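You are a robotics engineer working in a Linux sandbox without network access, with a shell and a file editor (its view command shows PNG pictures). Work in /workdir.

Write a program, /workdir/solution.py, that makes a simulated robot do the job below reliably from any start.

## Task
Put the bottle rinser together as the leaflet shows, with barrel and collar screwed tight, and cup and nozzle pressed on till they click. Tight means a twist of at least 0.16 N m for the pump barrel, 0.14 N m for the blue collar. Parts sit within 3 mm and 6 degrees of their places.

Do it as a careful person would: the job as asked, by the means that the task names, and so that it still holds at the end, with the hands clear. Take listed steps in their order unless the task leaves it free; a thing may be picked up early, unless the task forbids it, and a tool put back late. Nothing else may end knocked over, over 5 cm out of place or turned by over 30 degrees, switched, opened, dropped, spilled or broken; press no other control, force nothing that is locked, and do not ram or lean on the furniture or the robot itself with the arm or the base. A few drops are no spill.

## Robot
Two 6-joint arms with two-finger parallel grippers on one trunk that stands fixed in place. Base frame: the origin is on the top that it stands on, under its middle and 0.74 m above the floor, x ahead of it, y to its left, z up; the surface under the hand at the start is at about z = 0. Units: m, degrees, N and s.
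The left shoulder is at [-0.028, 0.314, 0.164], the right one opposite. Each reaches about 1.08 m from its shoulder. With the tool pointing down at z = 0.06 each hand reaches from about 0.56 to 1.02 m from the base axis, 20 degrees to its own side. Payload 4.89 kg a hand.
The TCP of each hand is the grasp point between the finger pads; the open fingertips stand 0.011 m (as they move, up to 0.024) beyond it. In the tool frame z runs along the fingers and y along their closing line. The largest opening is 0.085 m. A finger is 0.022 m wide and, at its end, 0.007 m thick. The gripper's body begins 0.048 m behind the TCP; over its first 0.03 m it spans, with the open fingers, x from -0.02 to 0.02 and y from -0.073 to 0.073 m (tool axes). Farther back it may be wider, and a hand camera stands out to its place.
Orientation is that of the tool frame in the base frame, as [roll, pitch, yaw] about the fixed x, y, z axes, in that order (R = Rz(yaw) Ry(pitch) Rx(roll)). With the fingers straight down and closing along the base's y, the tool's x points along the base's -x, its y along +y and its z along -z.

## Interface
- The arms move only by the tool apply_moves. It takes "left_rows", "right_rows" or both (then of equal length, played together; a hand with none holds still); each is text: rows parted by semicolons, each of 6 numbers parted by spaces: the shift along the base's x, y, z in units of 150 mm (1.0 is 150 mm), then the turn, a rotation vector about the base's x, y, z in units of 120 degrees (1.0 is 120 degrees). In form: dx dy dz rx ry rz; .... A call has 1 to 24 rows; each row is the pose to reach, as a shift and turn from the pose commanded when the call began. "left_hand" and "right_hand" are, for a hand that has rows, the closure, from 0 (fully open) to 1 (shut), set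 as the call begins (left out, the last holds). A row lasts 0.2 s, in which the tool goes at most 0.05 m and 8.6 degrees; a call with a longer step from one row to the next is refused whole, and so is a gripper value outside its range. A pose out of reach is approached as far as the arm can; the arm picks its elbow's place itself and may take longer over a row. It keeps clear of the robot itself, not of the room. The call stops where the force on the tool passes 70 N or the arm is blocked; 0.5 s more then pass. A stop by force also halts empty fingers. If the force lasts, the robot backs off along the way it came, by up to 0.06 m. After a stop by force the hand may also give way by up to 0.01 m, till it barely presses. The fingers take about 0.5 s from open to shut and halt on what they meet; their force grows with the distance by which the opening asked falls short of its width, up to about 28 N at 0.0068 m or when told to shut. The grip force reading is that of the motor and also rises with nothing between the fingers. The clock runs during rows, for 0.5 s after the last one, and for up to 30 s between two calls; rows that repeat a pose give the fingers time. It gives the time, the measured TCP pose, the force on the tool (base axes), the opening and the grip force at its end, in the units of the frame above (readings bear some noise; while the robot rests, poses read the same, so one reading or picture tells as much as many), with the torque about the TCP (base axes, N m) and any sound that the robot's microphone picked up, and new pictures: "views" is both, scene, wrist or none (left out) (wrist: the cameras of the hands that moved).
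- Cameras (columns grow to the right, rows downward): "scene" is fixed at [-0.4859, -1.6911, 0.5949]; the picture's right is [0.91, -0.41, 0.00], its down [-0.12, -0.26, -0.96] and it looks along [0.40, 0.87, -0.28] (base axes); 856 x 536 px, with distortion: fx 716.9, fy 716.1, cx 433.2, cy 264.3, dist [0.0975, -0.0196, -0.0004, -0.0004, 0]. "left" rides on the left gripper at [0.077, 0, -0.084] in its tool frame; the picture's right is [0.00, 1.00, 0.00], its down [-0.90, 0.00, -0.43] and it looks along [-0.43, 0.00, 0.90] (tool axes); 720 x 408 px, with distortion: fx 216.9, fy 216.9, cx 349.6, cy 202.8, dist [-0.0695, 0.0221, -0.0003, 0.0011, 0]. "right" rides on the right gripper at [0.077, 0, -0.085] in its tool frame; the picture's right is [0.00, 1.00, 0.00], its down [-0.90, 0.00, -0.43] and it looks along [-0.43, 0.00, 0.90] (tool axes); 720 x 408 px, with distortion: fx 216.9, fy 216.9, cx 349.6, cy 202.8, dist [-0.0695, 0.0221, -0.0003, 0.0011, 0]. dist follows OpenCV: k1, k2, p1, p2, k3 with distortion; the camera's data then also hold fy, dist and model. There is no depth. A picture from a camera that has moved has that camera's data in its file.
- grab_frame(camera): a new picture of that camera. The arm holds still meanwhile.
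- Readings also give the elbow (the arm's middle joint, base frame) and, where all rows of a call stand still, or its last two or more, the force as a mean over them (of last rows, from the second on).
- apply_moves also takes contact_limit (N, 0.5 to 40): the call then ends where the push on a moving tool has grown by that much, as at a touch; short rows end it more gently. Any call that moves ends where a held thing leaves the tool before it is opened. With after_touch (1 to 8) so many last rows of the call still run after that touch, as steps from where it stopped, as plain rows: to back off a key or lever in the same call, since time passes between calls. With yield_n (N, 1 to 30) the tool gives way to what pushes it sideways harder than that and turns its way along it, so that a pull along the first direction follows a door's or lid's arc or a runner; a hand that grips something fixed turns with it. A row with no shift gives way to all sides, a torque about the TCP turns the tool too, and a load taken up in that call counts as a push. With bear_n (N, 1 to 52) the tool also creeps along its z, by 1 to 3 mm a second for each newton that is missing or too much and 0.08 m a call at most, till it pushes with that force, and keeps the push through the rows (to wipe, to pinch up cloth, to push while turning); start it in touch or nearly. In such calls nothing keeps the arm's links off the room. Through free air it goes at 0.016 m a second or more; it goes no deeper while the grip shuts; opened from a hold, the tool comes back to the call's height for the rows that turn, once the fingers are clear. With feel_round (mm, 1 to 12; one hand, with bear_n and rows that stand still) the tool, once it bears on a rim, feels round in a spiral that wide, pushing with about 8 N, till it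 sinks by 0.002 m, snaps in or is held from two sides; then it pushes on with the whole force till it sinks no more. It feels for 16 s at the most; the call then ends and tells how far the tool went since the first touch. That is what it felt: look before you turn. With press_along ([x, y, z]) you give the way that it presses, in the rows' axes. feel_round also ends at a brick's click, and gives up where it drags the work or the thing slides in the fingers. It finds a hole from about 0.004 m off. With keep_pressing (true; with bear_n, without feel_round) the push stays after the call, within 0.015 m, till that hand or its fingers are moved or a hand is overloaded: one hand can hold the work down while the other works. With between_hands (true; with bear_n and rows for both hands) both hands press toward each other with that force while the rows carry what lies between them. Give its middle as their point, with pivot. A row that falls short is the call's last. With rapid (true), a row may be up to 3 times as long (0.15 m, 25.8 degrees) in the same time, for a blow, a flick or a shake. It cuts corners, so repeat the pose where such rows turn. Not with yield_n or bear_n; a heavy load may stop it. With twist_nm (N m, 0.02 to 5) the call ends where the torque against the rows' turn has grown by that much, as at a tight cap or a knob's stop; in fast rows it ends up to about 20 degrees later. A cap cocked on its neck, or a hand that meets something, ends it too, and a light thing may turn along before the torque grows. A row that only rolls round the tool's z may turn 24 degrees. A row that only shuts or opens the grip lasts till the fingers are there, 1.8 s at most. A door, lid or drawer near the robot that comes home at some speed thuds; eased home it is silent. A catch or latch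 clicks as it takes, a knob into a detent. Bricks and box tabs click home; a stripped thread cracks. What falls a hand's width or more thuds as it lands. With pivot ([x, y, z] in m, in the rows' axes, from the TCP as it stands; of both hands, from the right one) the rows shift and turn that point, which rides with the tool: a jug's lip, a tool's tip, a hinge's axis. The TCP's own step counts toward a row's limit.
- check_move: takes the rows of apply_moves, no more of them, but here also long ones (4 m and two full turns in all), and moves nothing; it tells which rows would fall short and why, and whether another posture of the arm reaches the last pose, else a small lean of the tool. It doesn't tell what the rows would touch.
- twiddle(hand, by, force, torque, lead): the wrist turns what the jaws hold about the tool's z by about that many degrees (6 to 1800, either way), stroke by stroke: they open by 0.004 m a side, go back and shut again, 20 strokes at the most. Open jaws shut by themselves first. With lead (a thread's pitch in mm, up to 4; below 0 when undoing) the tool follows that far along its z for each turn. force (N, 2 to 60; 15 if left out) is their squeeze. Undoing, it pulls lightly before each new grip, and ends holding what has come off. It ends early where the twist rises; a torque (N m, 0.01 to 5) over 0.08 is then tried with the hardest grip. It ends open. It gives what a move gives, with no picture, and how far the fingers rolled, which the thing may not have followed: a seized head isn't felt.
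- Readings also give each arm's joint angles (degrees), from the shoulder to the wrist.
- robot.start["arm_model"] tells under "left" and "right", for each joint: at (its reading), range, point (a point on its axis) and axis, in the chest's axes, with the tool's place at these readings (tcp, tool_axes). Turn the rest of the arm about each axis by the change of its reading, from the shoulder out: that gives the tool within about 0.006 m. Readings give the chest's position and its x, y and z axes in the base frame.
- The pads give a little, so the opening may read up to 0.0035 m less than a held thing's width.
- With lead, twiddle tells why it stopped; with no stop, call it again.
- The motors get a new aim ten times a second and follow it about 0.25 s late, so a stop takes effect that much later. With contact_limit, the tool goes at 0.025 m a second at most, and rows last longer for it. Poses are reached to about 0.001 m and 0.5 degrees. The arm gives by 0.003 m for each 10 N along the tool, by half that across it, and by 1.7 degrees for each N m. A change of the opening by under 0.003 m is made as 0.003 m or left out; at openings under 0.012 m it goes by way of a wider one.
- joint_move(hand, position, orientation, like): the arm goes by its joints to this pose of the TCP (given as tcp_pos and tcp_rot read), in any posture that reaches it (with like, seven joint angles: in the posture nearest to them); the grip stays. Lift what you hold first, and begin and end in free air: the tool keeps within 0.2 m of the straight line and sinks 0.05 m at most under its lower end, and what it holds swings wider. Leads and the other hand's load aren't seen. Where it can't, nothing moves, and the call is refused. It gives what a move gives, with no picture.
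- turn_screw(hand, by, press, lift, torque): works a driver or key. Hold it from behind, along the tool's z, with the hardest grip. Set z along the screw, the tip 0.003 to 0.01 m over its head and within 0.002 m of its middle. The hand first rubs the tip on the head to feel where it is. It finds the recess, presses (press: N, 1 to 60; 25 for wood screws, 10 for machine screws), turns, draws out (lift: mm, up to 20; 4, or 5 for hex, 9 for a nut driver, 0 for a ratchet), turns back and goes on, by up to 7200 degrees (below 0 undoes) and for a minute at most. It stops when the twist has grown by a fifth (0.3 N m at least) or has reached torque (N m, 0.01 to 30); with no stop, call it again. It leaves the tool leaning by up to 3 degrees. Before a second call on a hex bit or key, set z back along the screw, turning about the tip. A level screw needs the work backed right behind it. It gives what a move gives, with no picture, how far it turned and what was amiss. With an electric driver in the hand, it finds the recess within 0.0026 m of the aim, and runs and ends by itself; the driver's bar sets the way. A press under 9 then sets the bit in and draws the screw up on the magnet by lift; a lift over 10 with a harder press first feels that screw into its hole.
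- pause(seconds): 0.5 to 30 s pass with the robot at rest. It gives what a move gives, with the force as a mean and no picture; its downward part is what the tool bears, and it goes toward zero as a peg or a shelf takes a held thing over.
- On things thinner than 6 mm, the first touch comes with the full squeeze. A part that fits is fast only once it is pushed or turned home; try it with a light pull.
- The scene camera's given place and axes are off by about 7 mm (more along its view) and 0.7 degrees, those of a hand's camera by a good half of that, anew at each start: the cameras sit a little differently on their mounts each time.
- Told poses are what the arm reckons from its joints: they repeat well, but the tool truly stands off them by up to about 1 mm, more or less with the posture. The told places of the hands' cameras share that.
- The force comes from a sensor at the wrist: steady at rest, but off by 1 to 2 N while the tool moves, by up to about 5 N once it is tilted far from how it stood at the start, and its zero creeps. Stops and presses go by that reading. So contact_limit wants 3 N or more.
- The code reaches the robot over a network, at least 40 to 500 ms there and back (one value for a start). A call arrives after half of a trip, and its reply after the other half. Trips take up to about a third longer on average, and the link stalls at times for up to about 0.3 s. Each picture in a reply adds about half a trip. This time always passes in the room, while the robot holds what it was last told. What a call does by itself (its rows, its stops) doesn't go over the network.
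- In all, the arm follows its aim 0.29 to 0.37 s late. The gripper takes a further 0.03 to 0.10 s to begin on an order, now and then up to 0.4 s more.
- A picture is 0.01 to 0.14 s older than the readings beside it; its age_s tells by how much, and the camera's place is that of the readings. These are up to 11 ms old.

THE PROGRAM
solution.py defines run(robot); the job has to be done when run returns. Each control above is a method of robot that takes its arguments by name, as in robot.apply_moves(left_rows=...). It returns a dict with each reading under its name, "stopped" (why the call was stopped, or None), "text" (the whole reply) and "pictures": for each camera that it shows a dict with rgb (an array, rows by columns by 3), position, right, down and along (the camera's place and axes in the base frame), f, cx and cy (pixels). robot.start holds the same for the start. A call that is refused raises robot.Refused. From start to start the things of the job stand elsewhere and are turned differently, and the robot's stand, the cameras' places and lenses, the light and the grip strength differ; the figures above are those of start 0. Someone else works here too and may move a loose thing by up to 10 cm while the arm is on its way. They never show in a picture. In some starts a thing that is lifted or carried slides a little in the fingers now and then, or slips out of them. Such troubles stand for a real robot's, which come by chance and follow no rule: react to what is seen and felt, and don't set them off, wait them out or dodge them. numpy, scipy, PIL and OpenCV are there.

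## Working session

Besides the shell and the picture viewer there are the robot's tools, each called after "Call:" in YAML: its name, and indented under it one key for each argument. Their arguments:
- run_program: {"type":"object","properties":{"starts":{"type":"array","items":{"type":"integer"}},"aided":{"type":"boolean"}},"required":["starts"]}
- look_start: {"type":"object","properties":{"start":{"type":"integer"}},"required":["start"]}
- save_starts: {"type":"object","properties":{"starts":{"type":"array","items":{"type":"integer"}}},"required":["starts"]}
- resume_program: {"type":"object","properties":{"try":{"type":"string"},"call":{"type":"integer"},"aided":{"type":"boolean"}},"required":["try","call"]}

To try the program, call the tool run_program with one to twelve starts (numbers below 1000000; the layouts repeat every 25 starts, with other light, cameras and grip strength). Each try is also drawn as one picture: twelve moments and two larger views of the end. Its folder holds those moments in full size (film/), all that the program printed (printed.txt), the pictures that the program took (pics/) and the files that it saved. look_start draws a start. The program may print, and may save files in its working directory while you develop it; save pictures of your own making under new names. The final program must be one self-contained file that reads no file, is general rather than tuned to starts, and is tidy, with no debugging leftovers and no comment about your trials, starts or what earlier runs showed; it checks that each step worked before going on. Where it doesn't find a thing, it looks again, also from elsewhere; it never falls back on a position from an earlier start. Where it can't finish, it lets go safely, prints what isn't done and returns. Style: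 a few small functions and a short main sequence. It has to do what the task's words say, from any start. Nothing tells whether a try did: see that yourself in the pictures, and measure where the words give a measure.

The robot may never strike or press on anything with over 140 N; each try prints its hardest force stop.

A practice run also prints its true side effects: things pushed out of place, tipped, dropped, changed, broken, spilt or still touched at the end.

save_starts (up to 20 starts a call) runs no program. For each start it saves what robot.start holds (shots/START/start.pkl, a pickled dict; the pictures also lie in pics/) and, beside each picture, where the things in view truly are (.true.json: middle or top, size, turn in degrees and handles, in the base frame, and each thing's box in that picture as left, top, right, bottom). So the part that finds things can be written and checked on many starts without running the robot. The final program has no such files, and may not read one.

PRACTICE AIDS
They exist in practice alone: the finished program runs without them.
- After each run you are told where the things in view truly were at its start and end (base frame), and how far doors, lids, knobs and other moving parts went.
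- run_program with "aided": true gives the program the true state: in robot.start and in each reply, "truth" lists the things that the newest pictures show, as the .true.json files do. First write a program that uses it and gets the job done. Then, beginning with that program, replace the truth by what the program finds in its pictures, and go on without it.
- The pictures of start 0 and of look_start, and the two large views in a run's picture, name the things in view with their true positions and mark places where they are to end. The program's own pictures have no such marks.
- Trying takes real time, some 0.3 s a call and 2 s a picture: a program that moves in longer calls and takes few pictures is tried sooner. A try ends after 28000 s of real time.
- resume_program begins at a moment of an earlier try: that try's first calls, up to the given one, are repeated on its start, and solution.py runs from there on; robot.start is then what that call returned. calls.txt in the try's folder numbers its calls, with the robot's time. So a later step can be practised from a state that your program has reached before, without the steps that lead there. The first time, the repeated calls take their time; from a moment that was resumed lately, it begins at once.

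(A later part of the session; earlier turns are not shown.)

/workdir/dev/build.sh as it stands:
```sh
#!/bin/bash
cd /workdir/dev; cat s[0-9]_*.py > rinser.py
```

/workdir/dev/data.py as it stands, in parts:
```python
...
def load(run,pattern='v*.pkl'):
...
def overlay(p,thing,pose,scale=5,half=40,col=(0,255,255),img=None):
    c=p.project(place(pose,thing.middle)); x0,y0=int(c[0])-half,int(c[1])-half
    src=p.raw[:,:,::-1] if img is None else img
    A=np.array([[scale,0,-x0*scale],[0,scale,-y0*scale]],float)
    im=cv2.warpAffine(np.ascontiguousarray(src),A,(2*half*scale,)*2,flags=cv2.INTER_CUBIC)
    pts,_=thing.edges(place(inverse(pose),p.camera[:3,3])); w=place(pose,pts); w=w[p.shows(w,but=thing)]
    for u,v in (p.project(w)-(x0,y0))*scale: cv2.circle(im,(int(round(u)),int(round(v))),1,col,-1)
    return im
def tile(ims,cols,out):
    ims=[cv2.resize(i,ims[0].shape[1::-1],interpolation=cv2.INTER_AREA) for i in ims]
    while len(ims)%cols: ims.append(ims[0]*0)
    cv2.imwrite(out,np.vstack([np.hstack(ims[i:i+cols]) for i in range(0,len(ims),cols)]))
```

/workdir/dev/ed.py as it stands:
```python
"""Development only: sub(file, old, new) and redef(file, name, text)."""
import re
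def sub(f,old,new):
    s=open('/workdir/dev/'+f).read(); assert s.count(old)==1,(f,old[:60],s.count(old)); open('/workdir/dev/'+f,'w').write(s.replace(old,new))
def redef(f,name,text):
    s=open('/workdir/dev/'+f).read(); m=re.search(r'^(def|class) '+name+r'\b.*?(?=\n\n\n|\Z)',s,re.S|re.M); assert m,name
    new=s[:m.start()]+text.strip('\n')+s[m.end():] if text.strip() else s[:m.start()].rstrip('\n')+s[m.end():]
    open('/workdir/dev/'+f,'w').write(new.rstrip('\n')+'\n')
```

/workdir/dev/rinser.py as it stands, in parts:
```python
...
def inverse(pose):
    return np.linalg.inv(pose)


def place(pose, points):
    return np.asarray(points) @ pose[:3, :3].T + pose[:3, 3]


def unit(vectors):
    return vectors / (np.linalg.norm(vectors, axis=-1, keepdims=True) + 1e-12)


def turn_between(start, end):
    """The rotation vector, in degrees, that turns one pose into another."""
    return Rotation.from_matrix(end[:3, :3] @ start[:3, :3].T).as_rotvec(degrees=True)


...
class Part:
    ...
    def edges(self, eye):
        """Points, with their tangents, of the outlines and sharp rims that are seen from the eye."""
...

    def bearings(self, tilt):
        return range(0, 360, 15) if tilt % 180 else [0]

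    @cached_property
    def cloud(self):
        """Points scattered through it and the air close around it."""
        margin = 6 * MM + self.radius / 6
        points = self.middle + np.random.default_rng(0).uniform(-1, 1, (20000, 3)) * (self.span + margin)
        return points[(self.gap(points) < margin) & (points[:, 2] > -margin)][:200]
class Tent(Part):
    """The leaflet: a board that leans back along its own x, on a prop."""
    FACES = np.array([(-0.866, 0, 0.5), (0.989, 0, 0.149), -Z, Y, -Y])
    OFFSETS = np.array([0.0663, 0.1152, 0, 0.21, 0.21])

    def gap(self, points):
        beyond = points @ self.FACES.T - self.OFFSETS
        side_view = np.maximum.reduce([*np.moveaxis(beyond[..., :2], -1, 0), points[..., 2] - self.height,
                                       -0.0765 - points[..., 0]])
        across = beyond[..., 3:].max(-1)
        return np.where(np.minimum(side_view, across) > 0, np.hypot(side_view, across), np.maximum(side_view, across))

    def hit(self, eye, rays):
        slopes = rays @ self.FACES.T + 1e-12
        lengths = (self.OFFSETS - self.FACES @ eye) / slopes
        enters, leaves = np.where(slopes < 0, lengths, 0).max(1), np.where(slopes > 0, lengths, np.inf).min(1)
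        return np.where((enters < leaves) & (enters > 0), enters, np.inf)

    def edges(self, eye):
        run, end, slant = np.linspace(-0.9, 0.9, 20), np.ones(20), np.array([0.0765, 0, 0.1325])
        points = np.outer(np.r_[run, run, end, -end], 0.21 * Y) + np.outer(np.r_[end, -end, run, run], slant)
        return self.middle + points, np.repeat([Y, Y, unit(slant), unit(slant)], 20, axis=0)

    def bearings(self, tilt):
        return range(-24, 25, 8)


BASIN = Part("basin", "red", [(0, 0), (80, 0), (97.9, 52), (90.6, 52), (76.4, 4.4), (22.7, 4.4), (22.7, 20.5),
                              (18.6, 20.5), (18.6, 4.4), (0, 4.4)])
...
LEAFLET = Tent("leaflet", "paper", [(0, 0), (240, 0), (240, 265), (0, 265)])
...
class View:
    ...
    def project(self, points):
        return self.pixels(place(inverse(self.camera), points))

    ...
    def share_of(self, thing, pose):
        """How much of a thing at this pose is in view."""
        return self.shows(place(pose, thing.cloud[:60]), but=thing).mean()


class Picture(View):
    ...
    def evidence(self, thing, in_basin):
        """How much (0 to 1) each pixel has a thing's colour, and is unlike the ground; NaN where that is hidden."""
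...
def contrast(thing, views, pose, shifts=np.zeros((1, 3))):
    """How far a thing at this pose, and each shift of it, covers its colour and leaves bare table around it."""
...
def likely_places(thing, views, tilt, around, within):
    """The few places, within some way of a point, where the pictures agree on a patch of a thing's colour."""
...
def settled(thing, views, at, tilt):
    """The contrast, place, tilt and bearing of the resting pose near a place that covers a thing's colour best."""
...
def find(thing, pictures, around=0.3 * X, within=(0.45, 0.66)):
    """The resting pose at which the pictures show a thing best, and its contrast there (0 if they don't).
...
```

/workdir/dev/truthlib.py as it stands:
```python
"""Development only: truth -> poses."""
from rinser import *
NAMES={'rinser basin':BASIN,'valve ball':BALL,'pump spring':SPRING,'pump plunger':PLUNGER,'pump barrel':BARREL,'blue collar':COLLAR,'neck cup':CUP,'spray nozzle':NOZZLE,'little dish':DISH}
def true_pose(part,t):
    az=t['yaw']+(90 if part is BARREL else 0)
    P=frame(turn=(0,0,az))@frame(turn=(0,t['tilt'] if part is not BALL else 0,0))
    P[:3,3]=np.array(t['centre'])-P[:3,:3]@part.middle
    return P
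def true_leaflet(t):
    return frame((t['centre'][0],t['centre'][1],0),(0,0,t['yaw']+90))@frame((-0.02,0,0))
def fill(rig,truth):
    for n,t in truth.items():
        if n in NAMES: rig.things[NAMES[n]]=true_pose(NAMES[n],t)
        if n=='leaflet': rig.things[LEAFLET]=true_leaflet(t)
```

View /workdir/runs/019_start74/film.png

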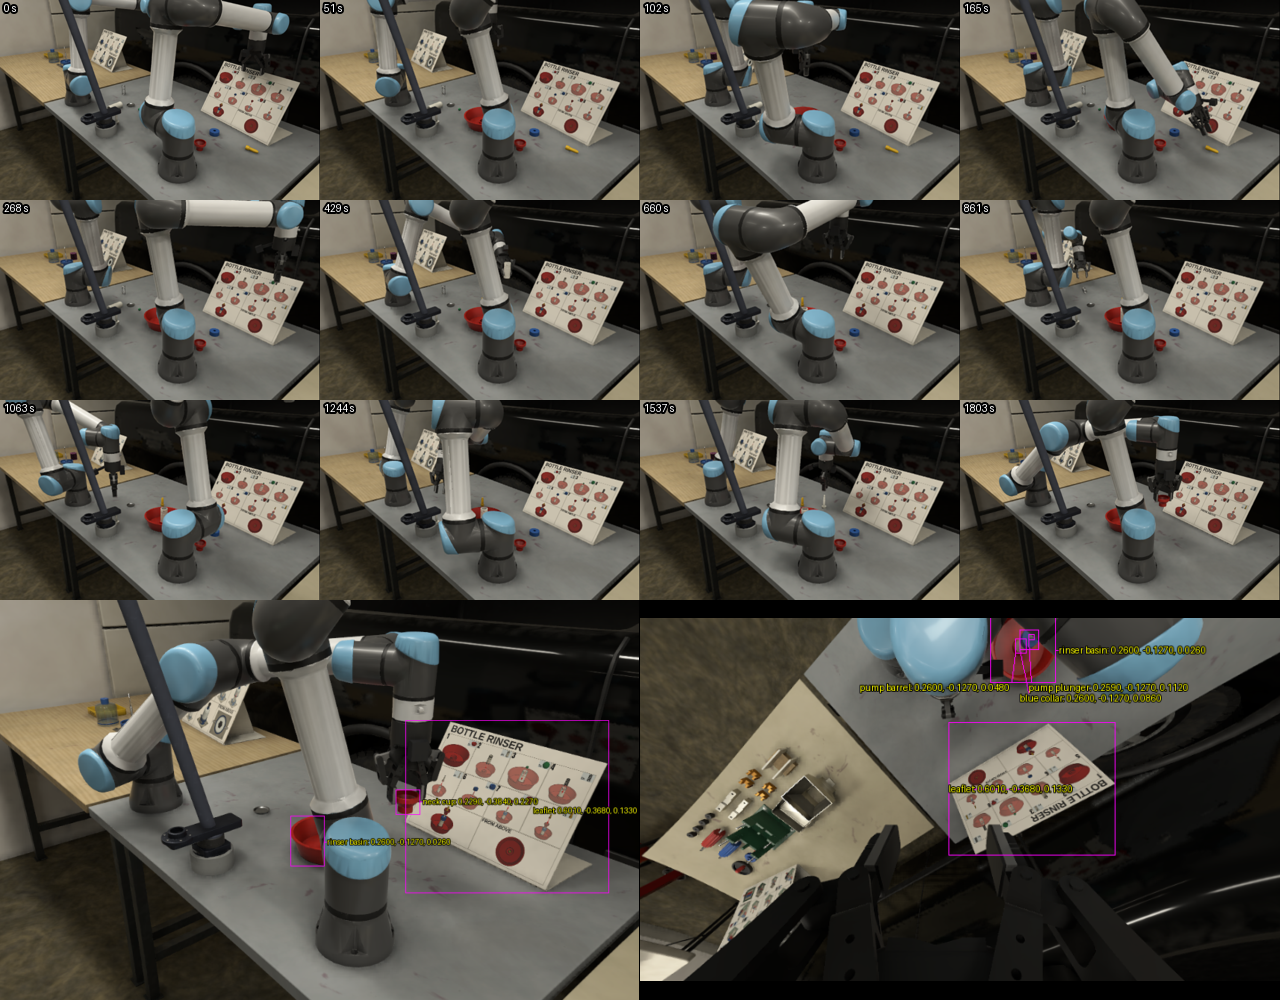

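```bash
cd /workdir/dev; export OMP_NUM_THREADS=1; grep -vE "^      " ../runs/019_start74/log.txt | cut -c1-250 | sed -n '141,$p'; grep -n "stopped\|force\|touch" ../runs/019_start74/log.txt | cut -c1-260 | head -20
```

```text
move plunger left ['left', 'right'] slant 0 0.036 None
review plunger 0 0.35 [ 3.6  9.8 -0. ] 0
review plunger 0.13 0.31 [3.8 9.3 0. ] 0
search plunger 0 0.4 (array([0.083, 0.04 , 0.041]), 0)
review plunger 0 0.75 [0.  0.3 0. ] 0
move plunger left ['left', 'right'] slant 0 0.036 None
review plunger 0 0.36 [4.4 9.2 0. ] 0
review plunger 0.13 0.32 [ 5.4  8.9 -0. ] 0
search plunger 0 0.39 (array([0.083, 0.04 , 0.041]), 0)
review plunger 0 0.75 [-0.7  0.7  0. ] 0
move plunger left ['left', 'right'] slant 0 0.036 None
review plunger 0 0.33 [ 4.6  9.  -0. ] 0
review plunger 0.13 0.24 [ 9.8 15.4 -0. ] 0
search plunger 0 0.35 (array([0.082, 0.04 , 0.041]), 0)
review plunger 0 0.73 [ 0.1  0.1 -0. ] 0
move plunger left ['left', 'right'] slant 0 0.036 None
review plunger 0 0.29 [0.9 1.3 0. ] 0
review plunger 0.13 0.27 [5.3 8.7 0. ] 0
Trying again: the plunger could not be got hold of.
search plunger 0 0.47 (array([0.083, 0.041, 0.041]), 0)
review plunger 0 0.63 [-0.2 -0.1  0. ] 0
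move plunger left ['left', 'right'] slant 0 0.036 None
review plunger 0 0.32 [ 4.2  9.7 -0. ] 0
review plunger 0.13 0.21 [ 9.4 16.3  0. ] 0
search plunger 0 0.42 (array([0.082, 0.041, 0.041]), 0)
review plunger 0 0.65 [ 0.5 -0.1 -0. ] 0
move plunger right ['left', 'right'] slant 0 0.036 None
review plunger 0 0.38 [4.6 8.1 0. ] 0
review plunger 0.13 0.27 [ 5.6 11.8  0. ] 0
search plunger 0 0.48 (array([0.083, 0.04 , 0.041]), 0)
review plunger 0 0.69 [-0.2  0.1  0. ] 0
move plunger right ['left', 'right'] slant 0 0.036 None
review plunger 0 0.34 [ 4.4  7.9 -0. ] 0
review plunger 0.13 0.28 [ 6.1 12.8  0. ] 0
search plunger 0 0.41 (array([0.083, 0.04 , 0.041]), 0)
review plunger 0 0.68 [-0.3 -0.3  0. ] 0
move plunger right ['left', 'right'] slant 0 0.036 None
review plunger 0 0.31 [3.9 8.8 0. ] 0
review plunger 0.13 0.31 [3.9 8.8 0. ] 0
Trying again: the plunger could not be got hold of.
search plunger 0 0.5 (array([0.083, 0.04 , 0.041]), 0)
review plunger 0 0.54 [-0.2  0.4  0. ] 0
move plunger right ['left', 'right'] slant 0 0.036 None
review plunger 0 0.34 [ 4.  8. -0.] 0
review plunger 0.13 0.34 [4. 8. 0.] 0
search plunger 0 0.41 (array([0.084, 0.04 , 0.041]), 0)
review plunger 0 0.64 [-0.5 -0.2 -0. ] 0
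move plunger right ['left', 'right'] slant 0 0.036 None
review plunger 0 0.41 [-0.4  0.7  0. ] 0
review plunger 0.13 0.33 [3.5 9.2 0. ] 0
search plunger 0 0.29 (array([0.083, 0.041, 0.041]), 0)
review plunger 0 0.48 [-0.1 -0.1  0. ] 0
move plunger right ['left', 'right'] slant 0 0.036 None
review plunger 0 0.32 [ 5.1  8.3 -0. ] 0
review plunger 0.13 0.32 [ 5.1  8.2 -0. ] 0
search plunger 0 0.4 (array([0.083, 0.04 , 0.041]), 0)
review plunger 0 0.73 [ 0.3 -0.3  0. ] 0
move plunger right ['left', 'right'] slant 0 0.036 None
review plunger 0 0.28 [4.3 9.4 0. ] 0
review plunger 0.13 0.28 [ 4.  9. -0.] 0
Trying again: the plunger could not be got hold of.
search plunger 0 0.45 (array([0.083, 0.04 , 0.041]), 0)
review plunger 0 0.59 [-0.6  0.5  0. ] 0
move plunger left ['left', 'right'] slant 0 0.036 None
review plunger 0 0.35 [4.8 9.4 0. ] 0
review plunger 0.13 0.34 [ 4.6  9.3 -0. ] 0
search plunger 0 0.46 (array([0.082, 0.04 , 0.041]), 0)
review plunger 0 0.51 [-0.2 -0.2  0. ] 0
move plunger left ['left', 'right'] slant 0 0.024 None
review plunger 0 0.36 [4.3 9.4 0. ] 0
review plunger 0.13 0.31 [10.2 15.3  0. ] 0
search plunger 0 0.44 (array([0.082, 0.041, 0.041]), 0)
review plunger 0 0.58 [0.6 0.1 0. ] 0
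move plunger right ['left', 'right'] slant 0 0.036 None
review plunger 0 0.37 [4.7 8.1 0. ] 0
review plunger 0.13 0.37 [4.7 8.  0. ] 0
search plunger 0 0.48 (array([0.083, 0.04 , 0.041]), 0)
review plunger 0 0.75 [ 0.7  0.6 -0. ] 0
move plunger right ['left', 'right'] slant 0 0.024 None
review plunger 0 0.79 [-0.6 -0.2  0. ] 0
SABOTAGE plunger axis
review basin 0 0.72 [ 0.1 -0.5  0. ] 0
grip plunger True 0.63 0.63 0.0 [0.  0.  0.1]
SABOTAGE: still held
lowered plunger True 34.9
lowered plunger True 34.8
lowered plunger True 34.9
lowered plunger True 35.2
Trying again: the plunger does not go in.
grip plunger True 0.24 0.33 0.0 [ 0.   0.  18.3]
set down plunger [ 0.2  0.3 34.9]
review nozzle 0 0.7 [ 0.2 -0.2  0. ] 0
review plunger 0 0.76 [1.4 0.2 0. ] 0
move plunger right ['left', 'right'] slant 0 0.036 None
review nozzle 0 0.74 [ 0.2 -0.1  0. ] 0
review plunger 0 0.77 [ 0.1 -0.1 -0. ] 0
review basin 0 0.75 [-0.7 -6.3  0. ] 0
review basin 0 0.77 [-0.4 -0.1  0. ] 0
grip plunger True 0.66 0.66 0.0 [ 0.   0.  -0.3]
lowered plunger True 0.5
review basin 0 0.68 [ 0.1 -0.  -0. ] 0
on stack plunger [np.float32(0.68), np.float32(0.69), np.float32(0.61), np.float32(0.5)]
move collar right ['left', 'right'] slant 0 0.069 None
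review cup 0 0.78 [-0.3 -0.5  0. ] 0
review collar 0 0.82 [-0.5 -0.5  0. ] 0
SABOTAGE collar table
Trying again: the collar has slipped out of the fingers.
search collar 0 0.49 (array([ 0.513, -0.055,  0.01 ]), 0)
review collar 0 0.71 [-0.4 -0.5  0. ] 0
move collar right ['left', 'right'] slant 0 0.057 None
review collar 0 0.83 [-0.2  0.1 -0. ] 0
review basin 0 0.65 [0.1 0.3 0. ] 0
grip collar True 0.64 0.64 0.0 [0. 0. 1.]
lowered collar True -0.5
stroke collar 0 5.8 5.8
stroke collar 0 2.9 2.6
stroke collar 0 -0.2 0.6
stroke collar 0.65 -0.8 -0.9
review basin 0 0.67 [1.7 0.1 0. ] 0
on stack collar [np.float32(0.93), np.float32(0.94), np.float32(0.9), np.float32(0.66)]
move cup left ['left', 'right'] slant 0 0.074 None
review cup 0 0.83 [-0.5  0.   0. ] 0
SABOTAGE cup axis
NOTE #738 t=1791.8 ['right hand out of reach, approached as far as the arm can: row 10 (row 10: the arm would meet the other arm; short by 0.031 m and 7.0 degrees)']
Trying again: the right arm did not arrive: None.
NOTE #740 t=1795.3 ['right hand out of reach, approached as far as the arm can: row 2 (row 2: the arm would meet the other arm; short by 0.018 m and 4.0 degrees)']
Trying again: the right arm did not arrive: None.
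NOTE #742 t=1798.7 ['right hand out of reach, approached as far as the arm can: row 2 (row 2: the arm would meet the other arm; short by 0.015 m and 3.0 degrees)']
Trying again: the right arm did not arrive: None.
NOTE #743 t=1799.6 ['right hand out of reach, approached as far as the arm can: row 1 (row 1: the arm would meet the other arm; short by 0.021 m and 4.0 degrees)']
Trying again: the right arm did not arrive: None.
NOTE #744 t=1800.5 ['right hand out of reach, approached as far as the arm can: row 1 (row 1: the arm would meet the other arm; short by 0.021 m and 4.0 degrees)']
Trying again: the right arm did not arrive: None.
NOTE #745 t=1801.3 ['right hand out of reach, approached as far as the arm can: row 1 (row 1: the arm would meet the other arm; short by 0.021 m and 4.0 degrees)']
Trying again: the right arm did not arrive: None.
NOTE #746 t=1802.2 ['right hand out of reach, approached as far as the arm can: row 1 (row 1: the arm would meet the other arm; short by 0.021 m and 4.0 degrees)']
Trying again: the right arm did not arrive: None.
Stopped: the cup could not be fitted. Not fitted: cup, nozzle.
NOTE #747 t=1803.1 ['right hand out of reach, approached as far as the arm can: row 1 (row 1: the arm would meet the other arm; short by 0.021 m and 4.0 degrees)']
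50:      #76 t=188.4 r {'contact_limit': 3} pos=[0.3972, 0.0491, 0.0287] rot=[-179.9, -33.3, -159.8] F=[0.3, 2.4, 0.6] T=[-0.25, 0.0, 0.18] w=0.014  stopped in row 7 (right hand): the force on the tool changed by as much as was asked; the commanded 
65:      #97 t=240.7 r {'contact_limit': 3} pos=[0.4099, 0.0677, 0.0445] rot=[179.6, 49.1, 59.6] F=[-0.2, 3.9, 0.4] T=[-0.38, -0.02, 0.25] w=0.0136  stopped in row 7 (right hand): the force on the tool changed by as much as was asked; the commanded 
114:      #143 t=353.6 l {'contact_limit': 3} pos=[0.4722, -0.045, 0.0725] rot=[-179.9, -57.1, -100.0] F=[-1.7, -0.1, 3.0] T=[0.13, -0.11, 0.18] w=0.034  stopped in row 7 (left hand): the force on the tool changed by as much as was asked; the commanded p
151:      #181 t=436.2 l {'contact_limit': 3} pos=[0.4757, -0.0454, 0.0315] rot=[-179.7, -56.5, -120.1] F=[-2.1, 0.1, 2.6] T=[0.18, -0.26, 0.26] w=0.0328  stopped in row 8 (left hand): the force on the tool changed by as much as was asked; the commanded p
173:      #201 t=476.2 l {'contact_limit': 3.5} pos=[0.258, -0.1182, 0.0878] rot=[179.9, -0.3, -68.4] F=[-0.7, -0.7, 0.1] T=[0.07, -0.11, 0.0] w=0.0328  stopped in row 7 (left hand): the force on the tool changed by as much as was asked; the commanded p
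194:      #227 t=554.7 l {'bear_n': 12, 'twist_nm': 0.25} pos=[0.2584, -0.1215, 0.0783] rot=[179.8, -0.2, -157.9] F=[-0.1, -0.3, 0.6] T=[-0.06, 0.07, -0.16] w=0.0332  stopped in row 13 (left hand): the torque grew by the amount asked; the commanded pose is now
248:      #317 t=756.4 r {} pos=[0.3282, 0.3417, 0.1179] rot=[179.7, -0.2, 165.0] F=[-1.3, 1.3, 0.2] T=[-0.17, -0.19, -0.01] w=0.0  stopped in row 4 (right hand): the held thing left the tool; the commanded pose is now the measured 
288:      #377 t=925.0 l {'contact_limit': 3} pos=[0.4675, -0.0399, 0.0473] rot=[-179.7, 57.1, 100.3] F=[-1.5, 1.9, 3.1] T=[0.06, -0.03, 0.13] w=0.0232  stopped in row 8 (left hand): the force on the tool changed by as much as was asked; the commanded p
483:      #611 t=1468.8 r {'contact_limit': 3.5} pos=[0.2598, -0.1211, 0.164] rot=[-180.0, 0.9, -155.8] F=[-0.6, 1.1, 1.7] T=[-0.03, -0.17, -0.01] w=0.0069  stopped in row 2 (right hand): the force on the tool changed by as much as was asked; the commanded 
486:      #614 t=1472.6 r {'contact_limit': 3.5} pos=[0.2589, -0.1213, 0.1639] rot=[179.9, 0.3, -155.8] F=[-0.9, 1.2, 0.4] T=[-0.11, -0.17, -0.01] w=0.0069  stopped in row 2 (right hand): the force on the tool changed by as much as was asked; the commanded 
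489:      #617 t=1491.9 r {'contact_limit': 3.5} pos=[0.2591, -0.1219, 0.164] rot=[180.0, 0.3, -155.7] F=[-1.8, 1.3, 0.2] T=[-0.15, -0.26, -0.01] w=0.0069  stopped in row 2 (right hand): the force on the tool changed by as much as was asked; the commanded 
492:      #620 t=1511.2 r {'contact_limit': 3.5} pos=[0.2572, -0.129, 0.1643] rot=[179.5, 0.6, -155.8] F=[-0.8, 2.4, 0.6] T=[-0.08, -0.1, -0.01] w=0.0069  stopped in row 2 (right hand): the force on the tool changed by as much as was asked; the commanded 
497:      #625 t=1519.7 r {'contact_limit': 4} pos=[0.4703, -0.0548, 0.093] rot=[179.8, 0.3, 159.7] F=[-1.0, 2.3, 0.9] T=[-0.26, -0.18, 0.0] w=0.0069  stopped in row 6 (right hand): the force on the tool changed by as much as was asked; the commanded 
498:      #626 t=1520.8 r {'contact_limit': 3} pos=[0.4703, -0.0548, 0.093] rot=[179.8, 0.3, 159.7] F=[-1.0, 2.0, 0.8] T=[-0.25, -0.16, 0.0] w=0.0069  stopped in row 3 (right hand): the force on the tool changed by as much as was asked; the commanded 
517:      #647 t=1558.3 r {'contact_limit': 3.5} pos=[0.2577, -0.1281, 0.1292] rot=[179.8, 0.2, 124.0] F=[-0.5, 0.7, -0.3] T=[-0.07, -0.06, 0.01] w=0.012  stopped in row 12 (right hand): the force on the tool changed by as much as was asked; the commanded
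550:      #691 t=1659.0 r {'contact_limit': 3.5} pos=[0.2586, -0.128, 0.1196] rot=[-179.6, 0.0, 19.9] F=[-1.1, 0.4, 0.1] T=[-0.07, -0.12, 0.01] w=0.0444  stopped in row 4 (right hand): the force on the tool changed by as much as was asked; the commanded 
571:      #717 t=1737.2 r {'bear_n': 12, 'twist_nm': 0.25} pos=[0.2601, -0.1265, 0.1102] rot=[179.9, 0.1, -76.3] F=[-1.2, 1.8, -0.1] T=[-0.16, -0.2, -0.16] w=0.0452  stopped in row 13 (right hand): the torque grew by the amount asked; the commanded pose is now
```

```bash
cd /workdir/dev; export OMP_NUM_THREADS=1; cat > /tmp/lf.py <<'E'
import sys; sys.path.insert(0,'/workdir/dev')
from data import *
rig,pics=load('019_start74')
last=None
for p in pics:
    t=p.fresh.get('leaflet')
    if t and (last is None or t['centre']!=last): print(p.file[-20:],p.call,p.read['t'],t['centre'],t['yaw'],t.get('size')); last=t['centre']
E
python /tmp/lf.py
```

```text
_start74/v001_r_.pkl 0 0.0 [0.588, -0.361, 0.133] -96.0 [0.42, 0.193, 0.265]
4/v031_r_plunger.pkl 105 260.1 [0.601, -0.368, 0.133] -94.0 [0.42, 0.193, 0.265]
```

```bash
cd /workdir/dev; export OMP_NUM_THREADS=1; cat > /tmp/pl.py <<'E'
import sys; sys.path.insert(0,'/workdir/dev')
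from data import *
rig,pics=load('019_start74','v*_plunger.pkl')
ims=[]
sel=[p for p in pics if p.call>330][:8]
for p in sel:
    t=p.truth['pump plunger']; P=true_pose(PLUNGER,t)
    e=p.evidence(PLUNGER,False)
    im=np.where(np.isnan(e[...,:1]),(0,0,120),np.dstack([e[...,1],e[...,0],e[...,0]])*255).astype(np.uint8)
    ims+= [overlay(p,PLUNGER,P,2,80),overlay(p,PLUNGER,P,2,80,img=im)]
    print(p.file[-20:],contrast(PLUNGER,[(p,e)],P),t['centre'])
tile(ims,4,'/tmp/a.png')
E
python /tmp/pl.py
```

```text
4/v105_l_plunger.pkl [0.36074754] [0.083, 0.041, 0.041]
4/v106_l_plunger.pkl [0.40473819] [0.083, 0.041, 0.041]
4/v107_l_plunger.pkl [0.73617084] [0.083, 0.041, 0.041]
4/v108_l_plunger.pkl [0.2788684] [0.083, 0.041, 0.041]
4/v109_l_plunger.pkl [0.37586973] [0.083, 0.041, 0.041]
4/v110_l_plunger.pkl [0.74346336] [0.083, 0.041, 0.041]
4/v111_l_plunger.pkl [0.38827685] [0.083, 0.041, 0.041]
4/v112_l_plunger.pkl [0.37977766] [0.083, 0.041, 0.041]
```

View /tmp/a.png

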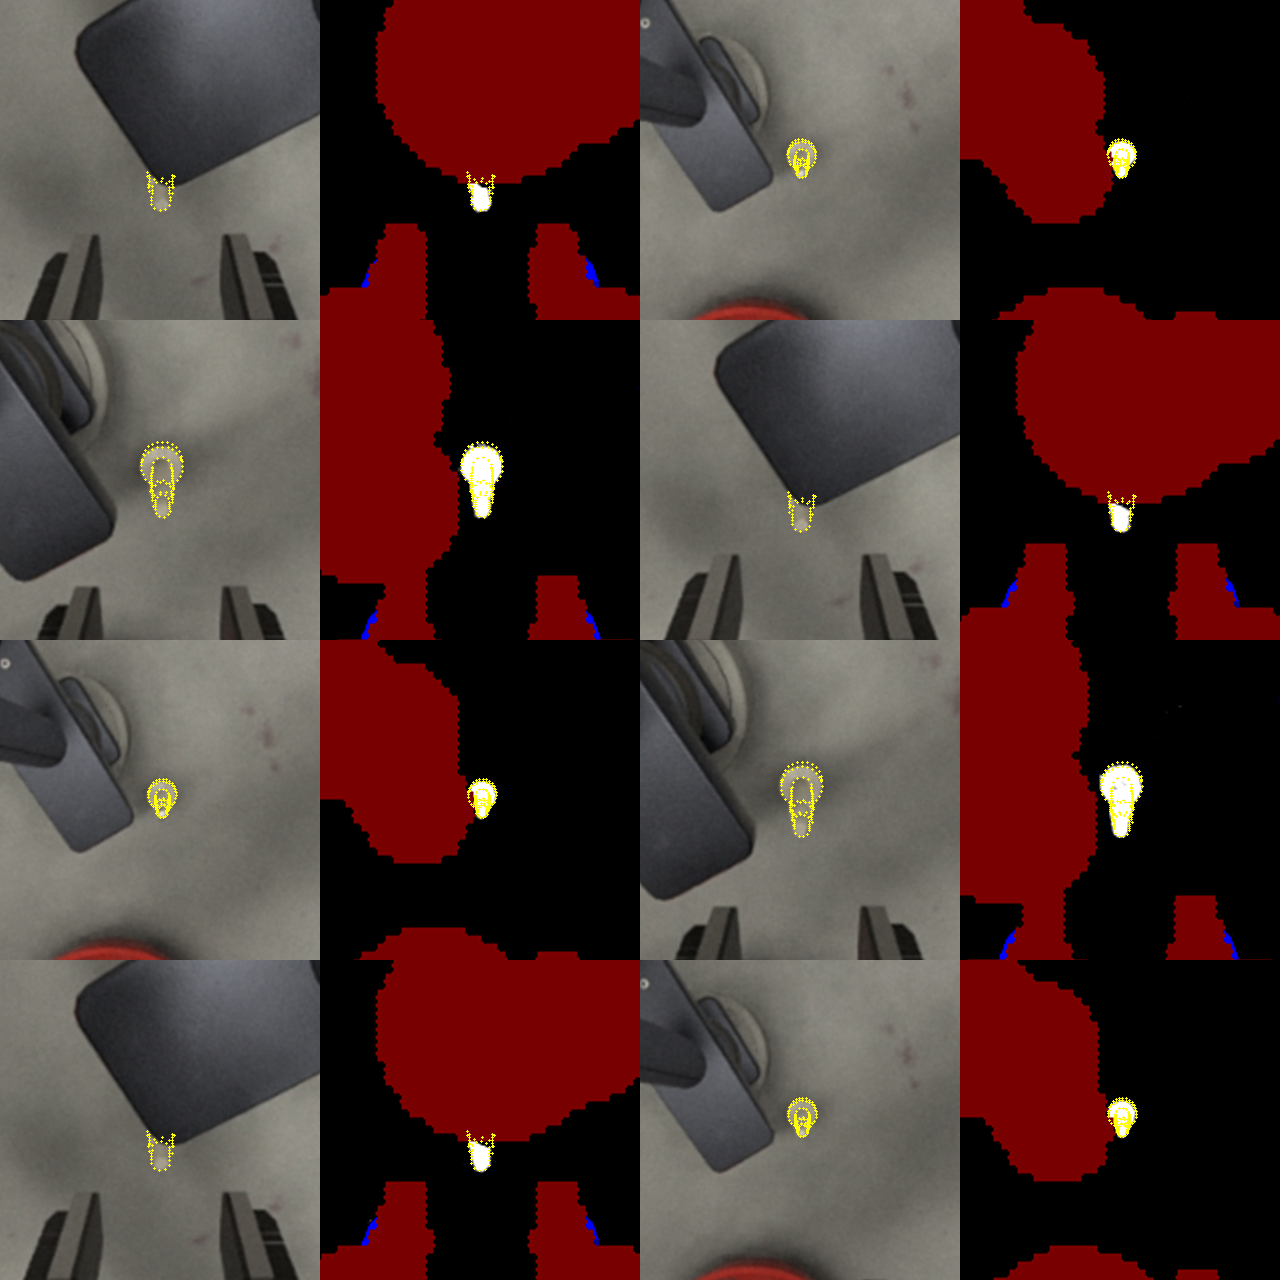

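```bash
cd /workdir/dev; export OMP_NUM_THREADS=1; cat > /tmp/lf.py <<'E'
import sys; sys.path.insert(0,'/workdir/dev')
from data import *
for run in sorted(glob.glob('/workdir/runs/01[459]_*')):
    f=sorted(glob.glob(run+'/v*_nozzle.pkl'))[0]
    rec=pickle.load(open(f,'rb')); r0=pickle.load(open(sorted(glob.glob(run+'/v01*.pkl'))[0],'rb'))
    P=rec['state']['things']['leaflet']; t=r0['truth']['leaflet']; T=true_leaflet(t)
    D=inverse(T)@P
    c=np.array([[-.0765,.21,0],[-.0765,-.21,0]])
    print(run[-11:],t['centre'],t['yaw'],(D[:2,3]*1000).round(0),turn_between(T,P)[2].round(1),((place(D,c)-c)[:,:2]*1000).round(0).tolist())
E
python /tmp/lf.py
```

```text
014_start51 [0.642, -0.339, 0.133] -92.0 [-12.  -7.] 6.8 [[-37.0, -18.0], [13.0, -15.0]]
014_start54 [0.64, -0.369, 0.133] -98.0 [ 2. -3.] 0.2 [[1.0, -3.0], [3.0, -3.0]]
014_start55 [0.652, -0.096, 0.133] -96.0 [ 2. -1.] 0.2 [[1.0, -1.0], [3.0, -1.0]]
014_start60 [0.598, -0.093, 0.133] -93.0 [3. 1.] -0.3 [[4.0, 1.0], [2.0, 1.0]]
014_start62 [0.61, -0.46, 0.133] -89.0 [  3. -11.] 1.2 [[-2.0, -12.0], [7.0, -12.0]]
014_start64 [0.628, -0.332, 0.133] -92.0 [-19. -11.] 12.6 [[-63.0, -33.0], [29.0, -23.0]]
015_start50 [0.432, -0.289, 0.133] -93.0 [-1. -1.] 0.2 [[-2.0, -1.0], [-0.0, -1.0]]
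015_start52 [0.538, -0.194, 0.133] -94.0 [2. 0.] 1.2 [[-2.0, -1.0], [7.0, -1.0]]
015_start53 [0.549, -0.341, 0.133] -93.0 [-0.  1.] -0.3 [[1.0, 1.0], [-1.0, 1.0]]
015_start56 [0.595, -0.358, 0.133] -86.0 [ -9. -32.] 5.0 [[-27.0, -39.0], [10.0, -38.0]]
015_start57 [0.652, -0.079, 0.133] -92.0 [ 2. -1.] -0.6 [[4.0, -0.0], [-0.0, -0.0]]
015_start58 [0.593, -0.453, 0.133] -92.0 [  4. -21.] 1.4 [[-1.0, -23.0], [9.0, -23.0]]
015_start59 [0.657, -0.231, 0.133] -94.0 [3. 0.] -0.6 [[5.0, 1.0], [0.0, 1.0]]
015_start61 [0.631, -0.434, 0.133] -100.0 [2. 1.] 0.2 [[2.0, 0.0], [3.0, 0.0]]
015_start63 [0.598, -0.065, 0.133] -101.0 [ 3. -2.] 0.1 [[3.0, -2.0], [3.0, -2.0]]
015_start65 [0.648, -0.314, 0.133] -96.0 [1. 0.] -0.2 [[2.0, 0.0], [0.0, 0.0]]
015_start66 [0.617, -0.344, 0.133] -92.0 [-13.  -8.] 4.8 [[-30.0, -15.0], [5.0, -14.0]]
015_start67 [0.423, -0.274, 0.133] -90.0 [-1. -0.] 0.0 [[-1.0, -0.0], [-0.0, -0.0]]
019_start68 [0.65, -0.412, 0.133] -94.0 [ 2. -3.] -0.4 [[4.0, -3.0], [1.0, -3.0]]
019_start69 [0.51, -0.262, 0.133] -98.0 [-1.  1.] 0.1 [[-2.0, 1.0], [-1.0, 1.0]]
019_start70 [0.6, -0.266, 0.133] -89.0 [-1. -8.] 4.0 [[-16.0, -14.0], [14.0, -13.0]]
019_start71 [0.594, -0.337, 0.133] -99.0 [ 1. -0.] -0.4 [[3.0, 1.0], [-0.0, 1.0]]
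019_start72 [0.609, -0.294, 0.133] -95.0 [ 2. -0.] 0.1 [[1.0, -0.0], [2.0, -0.0]]
019_start73 [0.509, -0.202, 0.133] -96.0 [0. 0.] -0.3 [[1.0, 0.0], [-1.0, 0.0]]
019_start74 [0.588, -0.361, 0.133] -96.0 [12.  3.] 28.0 [[-78.0, -57.0], [119.0, -8.0]]
019_start75 [0.432, -0.289, 0.133] -93.0 [ 0. -2.] 0.4 [[-1.0, -3.0], [1.0, -3.0]]
019_start76 [0.642, -0.339, 0.133] -92.0 [-10.  -8.] 5.6 [[-31.0, -17.0], [11.0, -15.0]]
019_start77 [0.538, -0.194, 0.133] -94.0 [1. 1.] 0.7 [[-1.0, 0.0], [4.0, 0.0]]
019_start78 [0.549, -0.34, 0.133] -93.0 [ 0. -1.] -0.4 [[2.0, -0.0], [-1.0, -0.0]]
019_start79 [0.64, -0.369, 0.133] -98.0 [ 3. -8.] 0.8 [[-0.0, -9.0], [6.0, -9.0]]
```

```bash
cd /workdir/dev; export OMP_NUM_THREADS=1; cat > /tmp/lf2.py <<'E'
import sys; sys.path.insert(0,'/workdir/dev')
from data import *
run=sys.argv[1]
rig,pics=load(run,'v*_.pkl')
rec=pickle.load(open(sorted(glob.glob(f'/workdir/runs/{run}/v*_nozzle.pkl'))[0],'rb'))
P=rec['state']['things']['leaflet']; T=true_leaflet(pics[10].truth['leaflet'])
ims=[]
for p in pics[2:]:
    p.rig.things={}
    if p.share_of(LEAFLET,T)<.2: continue
    e=p.evidence(LEAFLET,False)
    ev=np.where(np.isnan(e[...,:1]),(0,0,120),np.dstack([e[...,1],e[...,0],e[...,0]])*255).astype(np.uint8)
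    print(p.file[-12:],round(p.share_of(LEAFLET,T),2),contrast(LEAFLET,[(p,e)],T),contrast(LEAFLET,[(p,e)],P))
    for src in (p.raw[:,:,::-1].copy(),ev):
        for pose,col in ((T,(0,255,0)),(P,(255,0,255))):
            pts,_=LEAFLET.edges(None)
            for u,v in p.project(place(pose,pts)): cv2.circle(src,(int(u),int(v)),2,col,-1)
        ims.append(cv2.resize(src,None,fx=.55,fy=.55,interpolation=cv2.INTER_AREA))
tile(ims[:24],4,'/tmp/a.png')
E
python /tmp/lf2.py 019_start74
```

```text
/v003_l_.pkl 0.67 [-0.41265108] [-0.33013093]
/v007_r_.pkl 0.85 [-0.01759861] [-0.05776306]
/v008_r_.pkl 0.52 [-0.24915042] [-0.1754974]
/v009_r_.pkl 0.42 [-0.12007871] [-0.30648984]
/v010_r_.pkl 0.6 [0.1842546] [-0.25194172]
/v012_l_.pkl 0.43 [-0.3668669] [-0.34330885]
/v013_l_.pkl 0.4 [-0.14752231] [-0.03982643]
/v014_l_.pkl 0.2 [-0.27941353] [-0.14688907]
/v018_r_.pkl 0.5 [-0.25471586] [-0.22022876]
/v019_r_.pkl 0.5 [-0.19660305] [-0.11903695]
/v021_r_.pkl 0.2 [-0.44729382] [-0.42521297]
```

View /tmp/a.png

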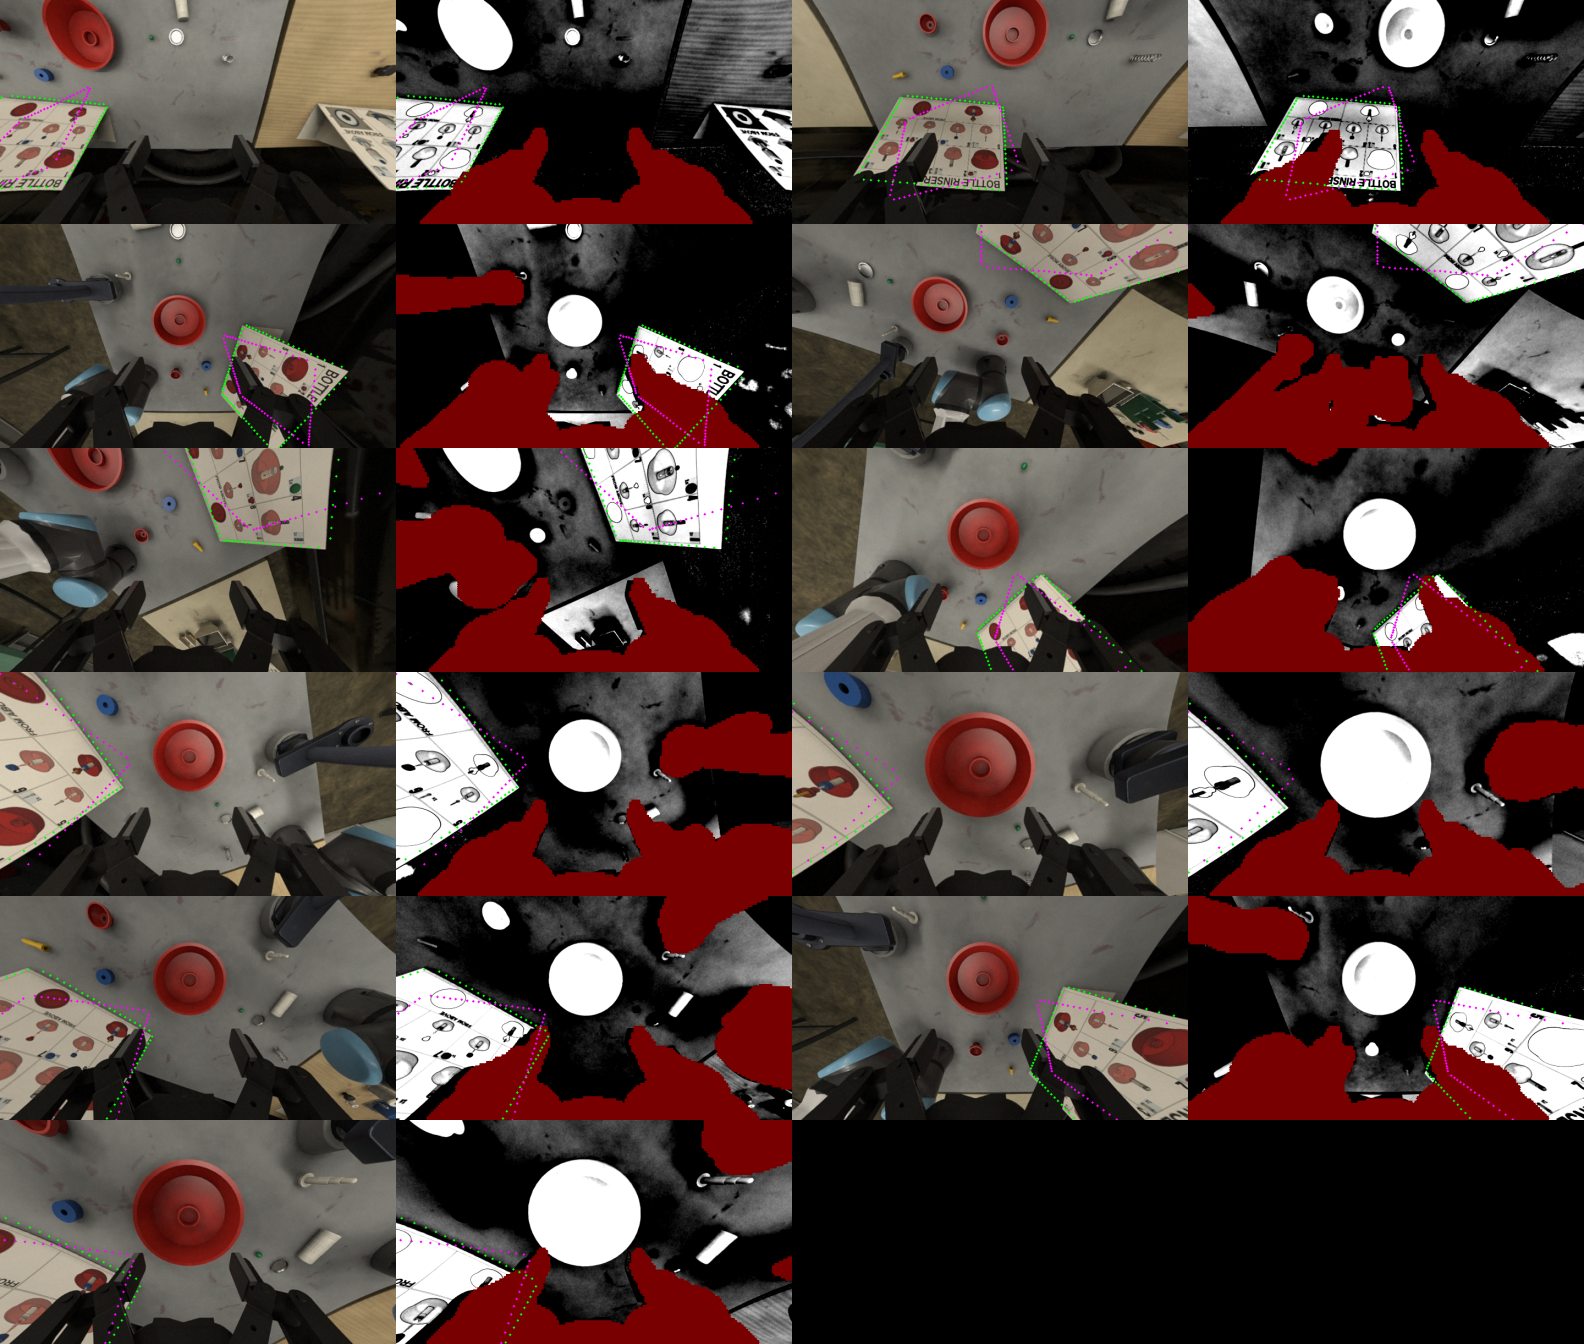

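```bash
cd /workdir/dev; export OMP_NUM_THREADS=1; cat > /tmp/lf3.py <<'E'
import sys; sys.path.insert(0,'/workdir/dev')
from data import *
for run in sys.argv[1:]:
    rig,pics=load(run,'v*_.pkl'); pics=pics[2:]
    rec=pickle.load(open(sorted(glob.glob(f'/workdir/runs/{run}/v*_nozzle.pkl'))[0],'rb'))
    P=rec['state']['things']['leaflet']; T=true_leaflet(pics[10].truth['leaflet'])
    rig.things={BASIN:rec['state']['things']['basin']}; rig.mounts=rec['state']['mounts']
    for p in pics: p.rig=rig
    views=[(p,p.evidence(LEAFLET,False)) for p in pics]
    print(run,contrast(LEAFLET,views,T),contrast(LEAFLET,views,P))
    for at in likely_places(LEAFLET,views,0,.3*X,(.45,.66)):
        print('  ',at.round(3),settled(LEAFLET,views,at,0),T[:2,3])
E
python /tmp/lf3.py 019_start74 014_start64 015_start56 014_start51
```

```text
019_start74 [0.60974633] [0.47977046]
   [ 0.76 -0.38  0.  ] (np.float64(0.46549779411048076), array([ 0.6229268 , -0.35258536,  0.        ]), 0, np.float64(32.0)) [ 0.56810956 -0.35890943]
   [0.26 0.66 0.  ] (np.float64(-0.006404825846796691), array([0.26      , 0.52978046, 0.        ]), 0, np.float64(0.0)) [ 0.56810956 -0.35890943]
   [ 0.2  -0.66  0.  ] (np.float64(0.028389530878230707), array([ 0.11775608, -0.57775608,  0.        ]), 0, np.float64(-14.0)) [ 0.56810956 -0.35890943]
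014_start64 [0.40219771] [0.44925787]
   [ 0.76 -0.32  0.  ] (np.float64(0.4530159398357072), array([ 0.59551216, -0.33370732,  0.        ]), 0, np.float64(8.0)) [ 0.60801218 -0.33130201]
   [ 0.26 -0.66  0.  ] (np.float64(-0.029807692596550472), array([ 0.41078052, -0.85190248,  0.        ]), 0, np.float64(-22.0)) [ 0.60801218 -0.33130201]
   [0.26 0.66 0.  ] (np.float64(-0.014877527426689907), array([0.26      , 0.59831706, 0.        ]), 0, np.float64(0.0)) [ 0.60801218 -0.33130201]
   [-0.16  0.54  0.  ] (np.float64(-0.04840593939522919), array([-0.03663412,  0.3343902 ,  0.        ]), 0, np.float64(22.0)) [ 0.60801218 -0.33130201]
015_start56 [0.23983241] [0.2821655]
   [0.26 0.66 0.  ] (np.float64(-0.017795572527627312), array([0.24629268, 0.5571951 , 0.        ]), 0, np.float64(2.0)) [ 0.57504872 -0.35939513]
   [ 0.76 -0.48  0.  ] (np.float64(0.23026093195192265), array([ 0.58180484, -0.46629268,  0.        ]), 0, np.float64(8.0)) [ 0.57504872 -0.35939513]
   [ 0.24 -0.66  0.  ] (np.float64(-0.13051385106518354), array([ 0.13034144, -0.7970732 ,  0.        ]), 0, np.float64(-32.0)) [ 0.57504872 -0.35939513]
014_start51 [0.59226747] [0.60221387]
   [ 0.76 -0.32  0.  ] (np.float64(0.6267135798100625), array([ 0.60921948, -0.34741464,  0.        ]), 0, np.float64(6.0)) [ 0.62201218 -0.33830201]
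   [0.26 0.66 0.  ] (np.float64(-0.05989777549627606), array([0.1914634, 0.7285366, 0.       ]), 0, np.float64(-2.0)) [ 0.62201218 -0.33830201]
   [ 0.24 -0.66  0.  ] (np.float64(-0.06914298433596877), array([ 0.14404876, -0.81078052,  0.        ]), 0, np.float64(-20.0)) [ 0.62201218 -0.33830201]
```

```bash
cd /workdir/dev; export OMP_NUM_THREADS=1; cat > t_leaflet.py <<'E'
"""Development only: leaflet pose errors over the recorded surveys."""
import sys
from data import *
import rinser as M
runs=sorted(glob.glob('/workdir/runs/01[459]_*'))[int(sys.argv[1])::int(sys.argv[2])]
out=[]
for run in runs:
    rig,pics=load(run,'v*_.pkl'); pics=pics[2:]
    rec=pickle.load(open(sorted(glob.glob(f'{run}/v*_nozzle.pkl'))[0],'rb'))
    T=true_leaflet(pics[10].truth['leaflet']); row=[]
    for stage in (0,1):
        rig.things={BASIN:rec['state']['things']['basin']} if stage else {}
        rig.mounts=rec['state']['mounts'] if stage else pics[0].rig.mounts
        use=pics[:20] if stage else pics[:8]
        old=[p.rig for p in use]
        for p in use: p.rig=rig; p.__dict__.pop('ground',None)
        P,s=find(LEAFLET,use)
        for p,r in zip(use,old): p.rig=r
        D=inverse(T)@P; c=np.array([[-.0765,.21,0],[-.0765,-.21,0]])
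        row+=[round(float(s),2),round(np.linalg.norm(place(D,c)-c,axis=1).max()*1000)]
    print(run[-2:],row,end=' | ',flush=True)
print()
E
python - <<'E'
from ed import *
sub('s2_things.py','''    def bearings(self, tilt):
        return range(-24, 25, 8)
''','''    def bearings(self, tilt):
        return range(-24, 25, 8)

    @cached_property
    def cloud(self):
        """Points scattered over the board and a little beyond its edges."""
        return self.middle + np.random.default_rng(0).uniform(-1, 1, (600, 2)) @ (1.25 * self.ACROSS, 1.35 * self.SLANT)
''')
sub('s2_things.py','''        run, end, slant = np.linspace(-0.9, 0.9, 20), np.ones(20), np.array([0.0765, 0, 0.1325])
        points = np.outer(np.r_[run, run, end, -end], 0.21 * Y) + np.outer(np.r_[end, -end, run, run], slant)
        return self.middle + points, np.repeat([Y, Y, unit(slant), unit(slant)], 20, axis=0)
''','''        run, end = np.linspace(-0.9, 0.9, 20), np.ones(20)
        points = np.outer(np.r_[run, run, end, -end], self.ACROSS) + np.outer(np.r_[end, -end, run, run], self.SLANT)
        return self.middle + points, np.repeat([Y, unit(self.SLANT)], 40, axis=0)
''')
sub('s2_things.py','''    OFFSETS = np.array([0.0663, 0.1152, 0, 0.21, 0.21])
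''','''    OFFSETS = np.array([0.0663, 0.1152, 0, 0.21, 0.21])
    ACROSS, SLANT = 0.21 * Y, np.array([0.0765, 0, 0.1325])  # from the board's middle to its side and its top
''')
E
./build.sh; (python t_leaflet.py 0 2 > /tmp/l0 & python t_leaflet.py 1 2 > /tmp/l1; wait); cat /tmp/l0 /tmp/l1
```

```text
51 [0.49, 3, 0.67, 4] | 55 [0.54, 3, 0.63, 3] | 62 [0.44, 13, 0.53, 3] | 50 [0.64, 2, 0.69, 2] | 53 [0.52, 6, 0.7, 2] | 57 [0.57, 6, 0.71, 4] | 59 [0.51, 9, 0.61, 5] | 63 [0.57, 6, 0.72, 4] | 66 [0.45, 6, 0.63, 2] | 68 [0.45, 2, 0.6, 4] | 70 [0.56, 6, 0.64, 3] | 72 [0.55, 7, 0.71, 2] | 74 [0.51, 10, 0.64, 3] | 76 [0.48, 7, 0.66, 6] | 78 [0.54, 3, 0.68, 2] | 
54 [0.49, 2, 0.59, 4] | 60 [0.58, 2, 0.69, 4] | 64 [0.45, 8, 0.48, 2] | 52 [0.57, 10, 0.66, 1] | 56 [0.44, 2, 0.4, 44] | 58 [0.44, 7, 0.56, 4] | 61 [0.47, 13, 0.67, 3] | 65 [0.44, 10, 0.71, 2] | 67 [0.6, 5, 0.66, 1] | 69 [0.42, 5, 0.46, 2] | 71 [0.55, 7, 0.61, 3] | 73 [0.56, 6, 0.67, 1] | 75 [0.58, 5, 0.66, 3] | 77 [0.55, 9, 0.66, 1] | 79 [0.47, 6, 0.61, 6] | 
```

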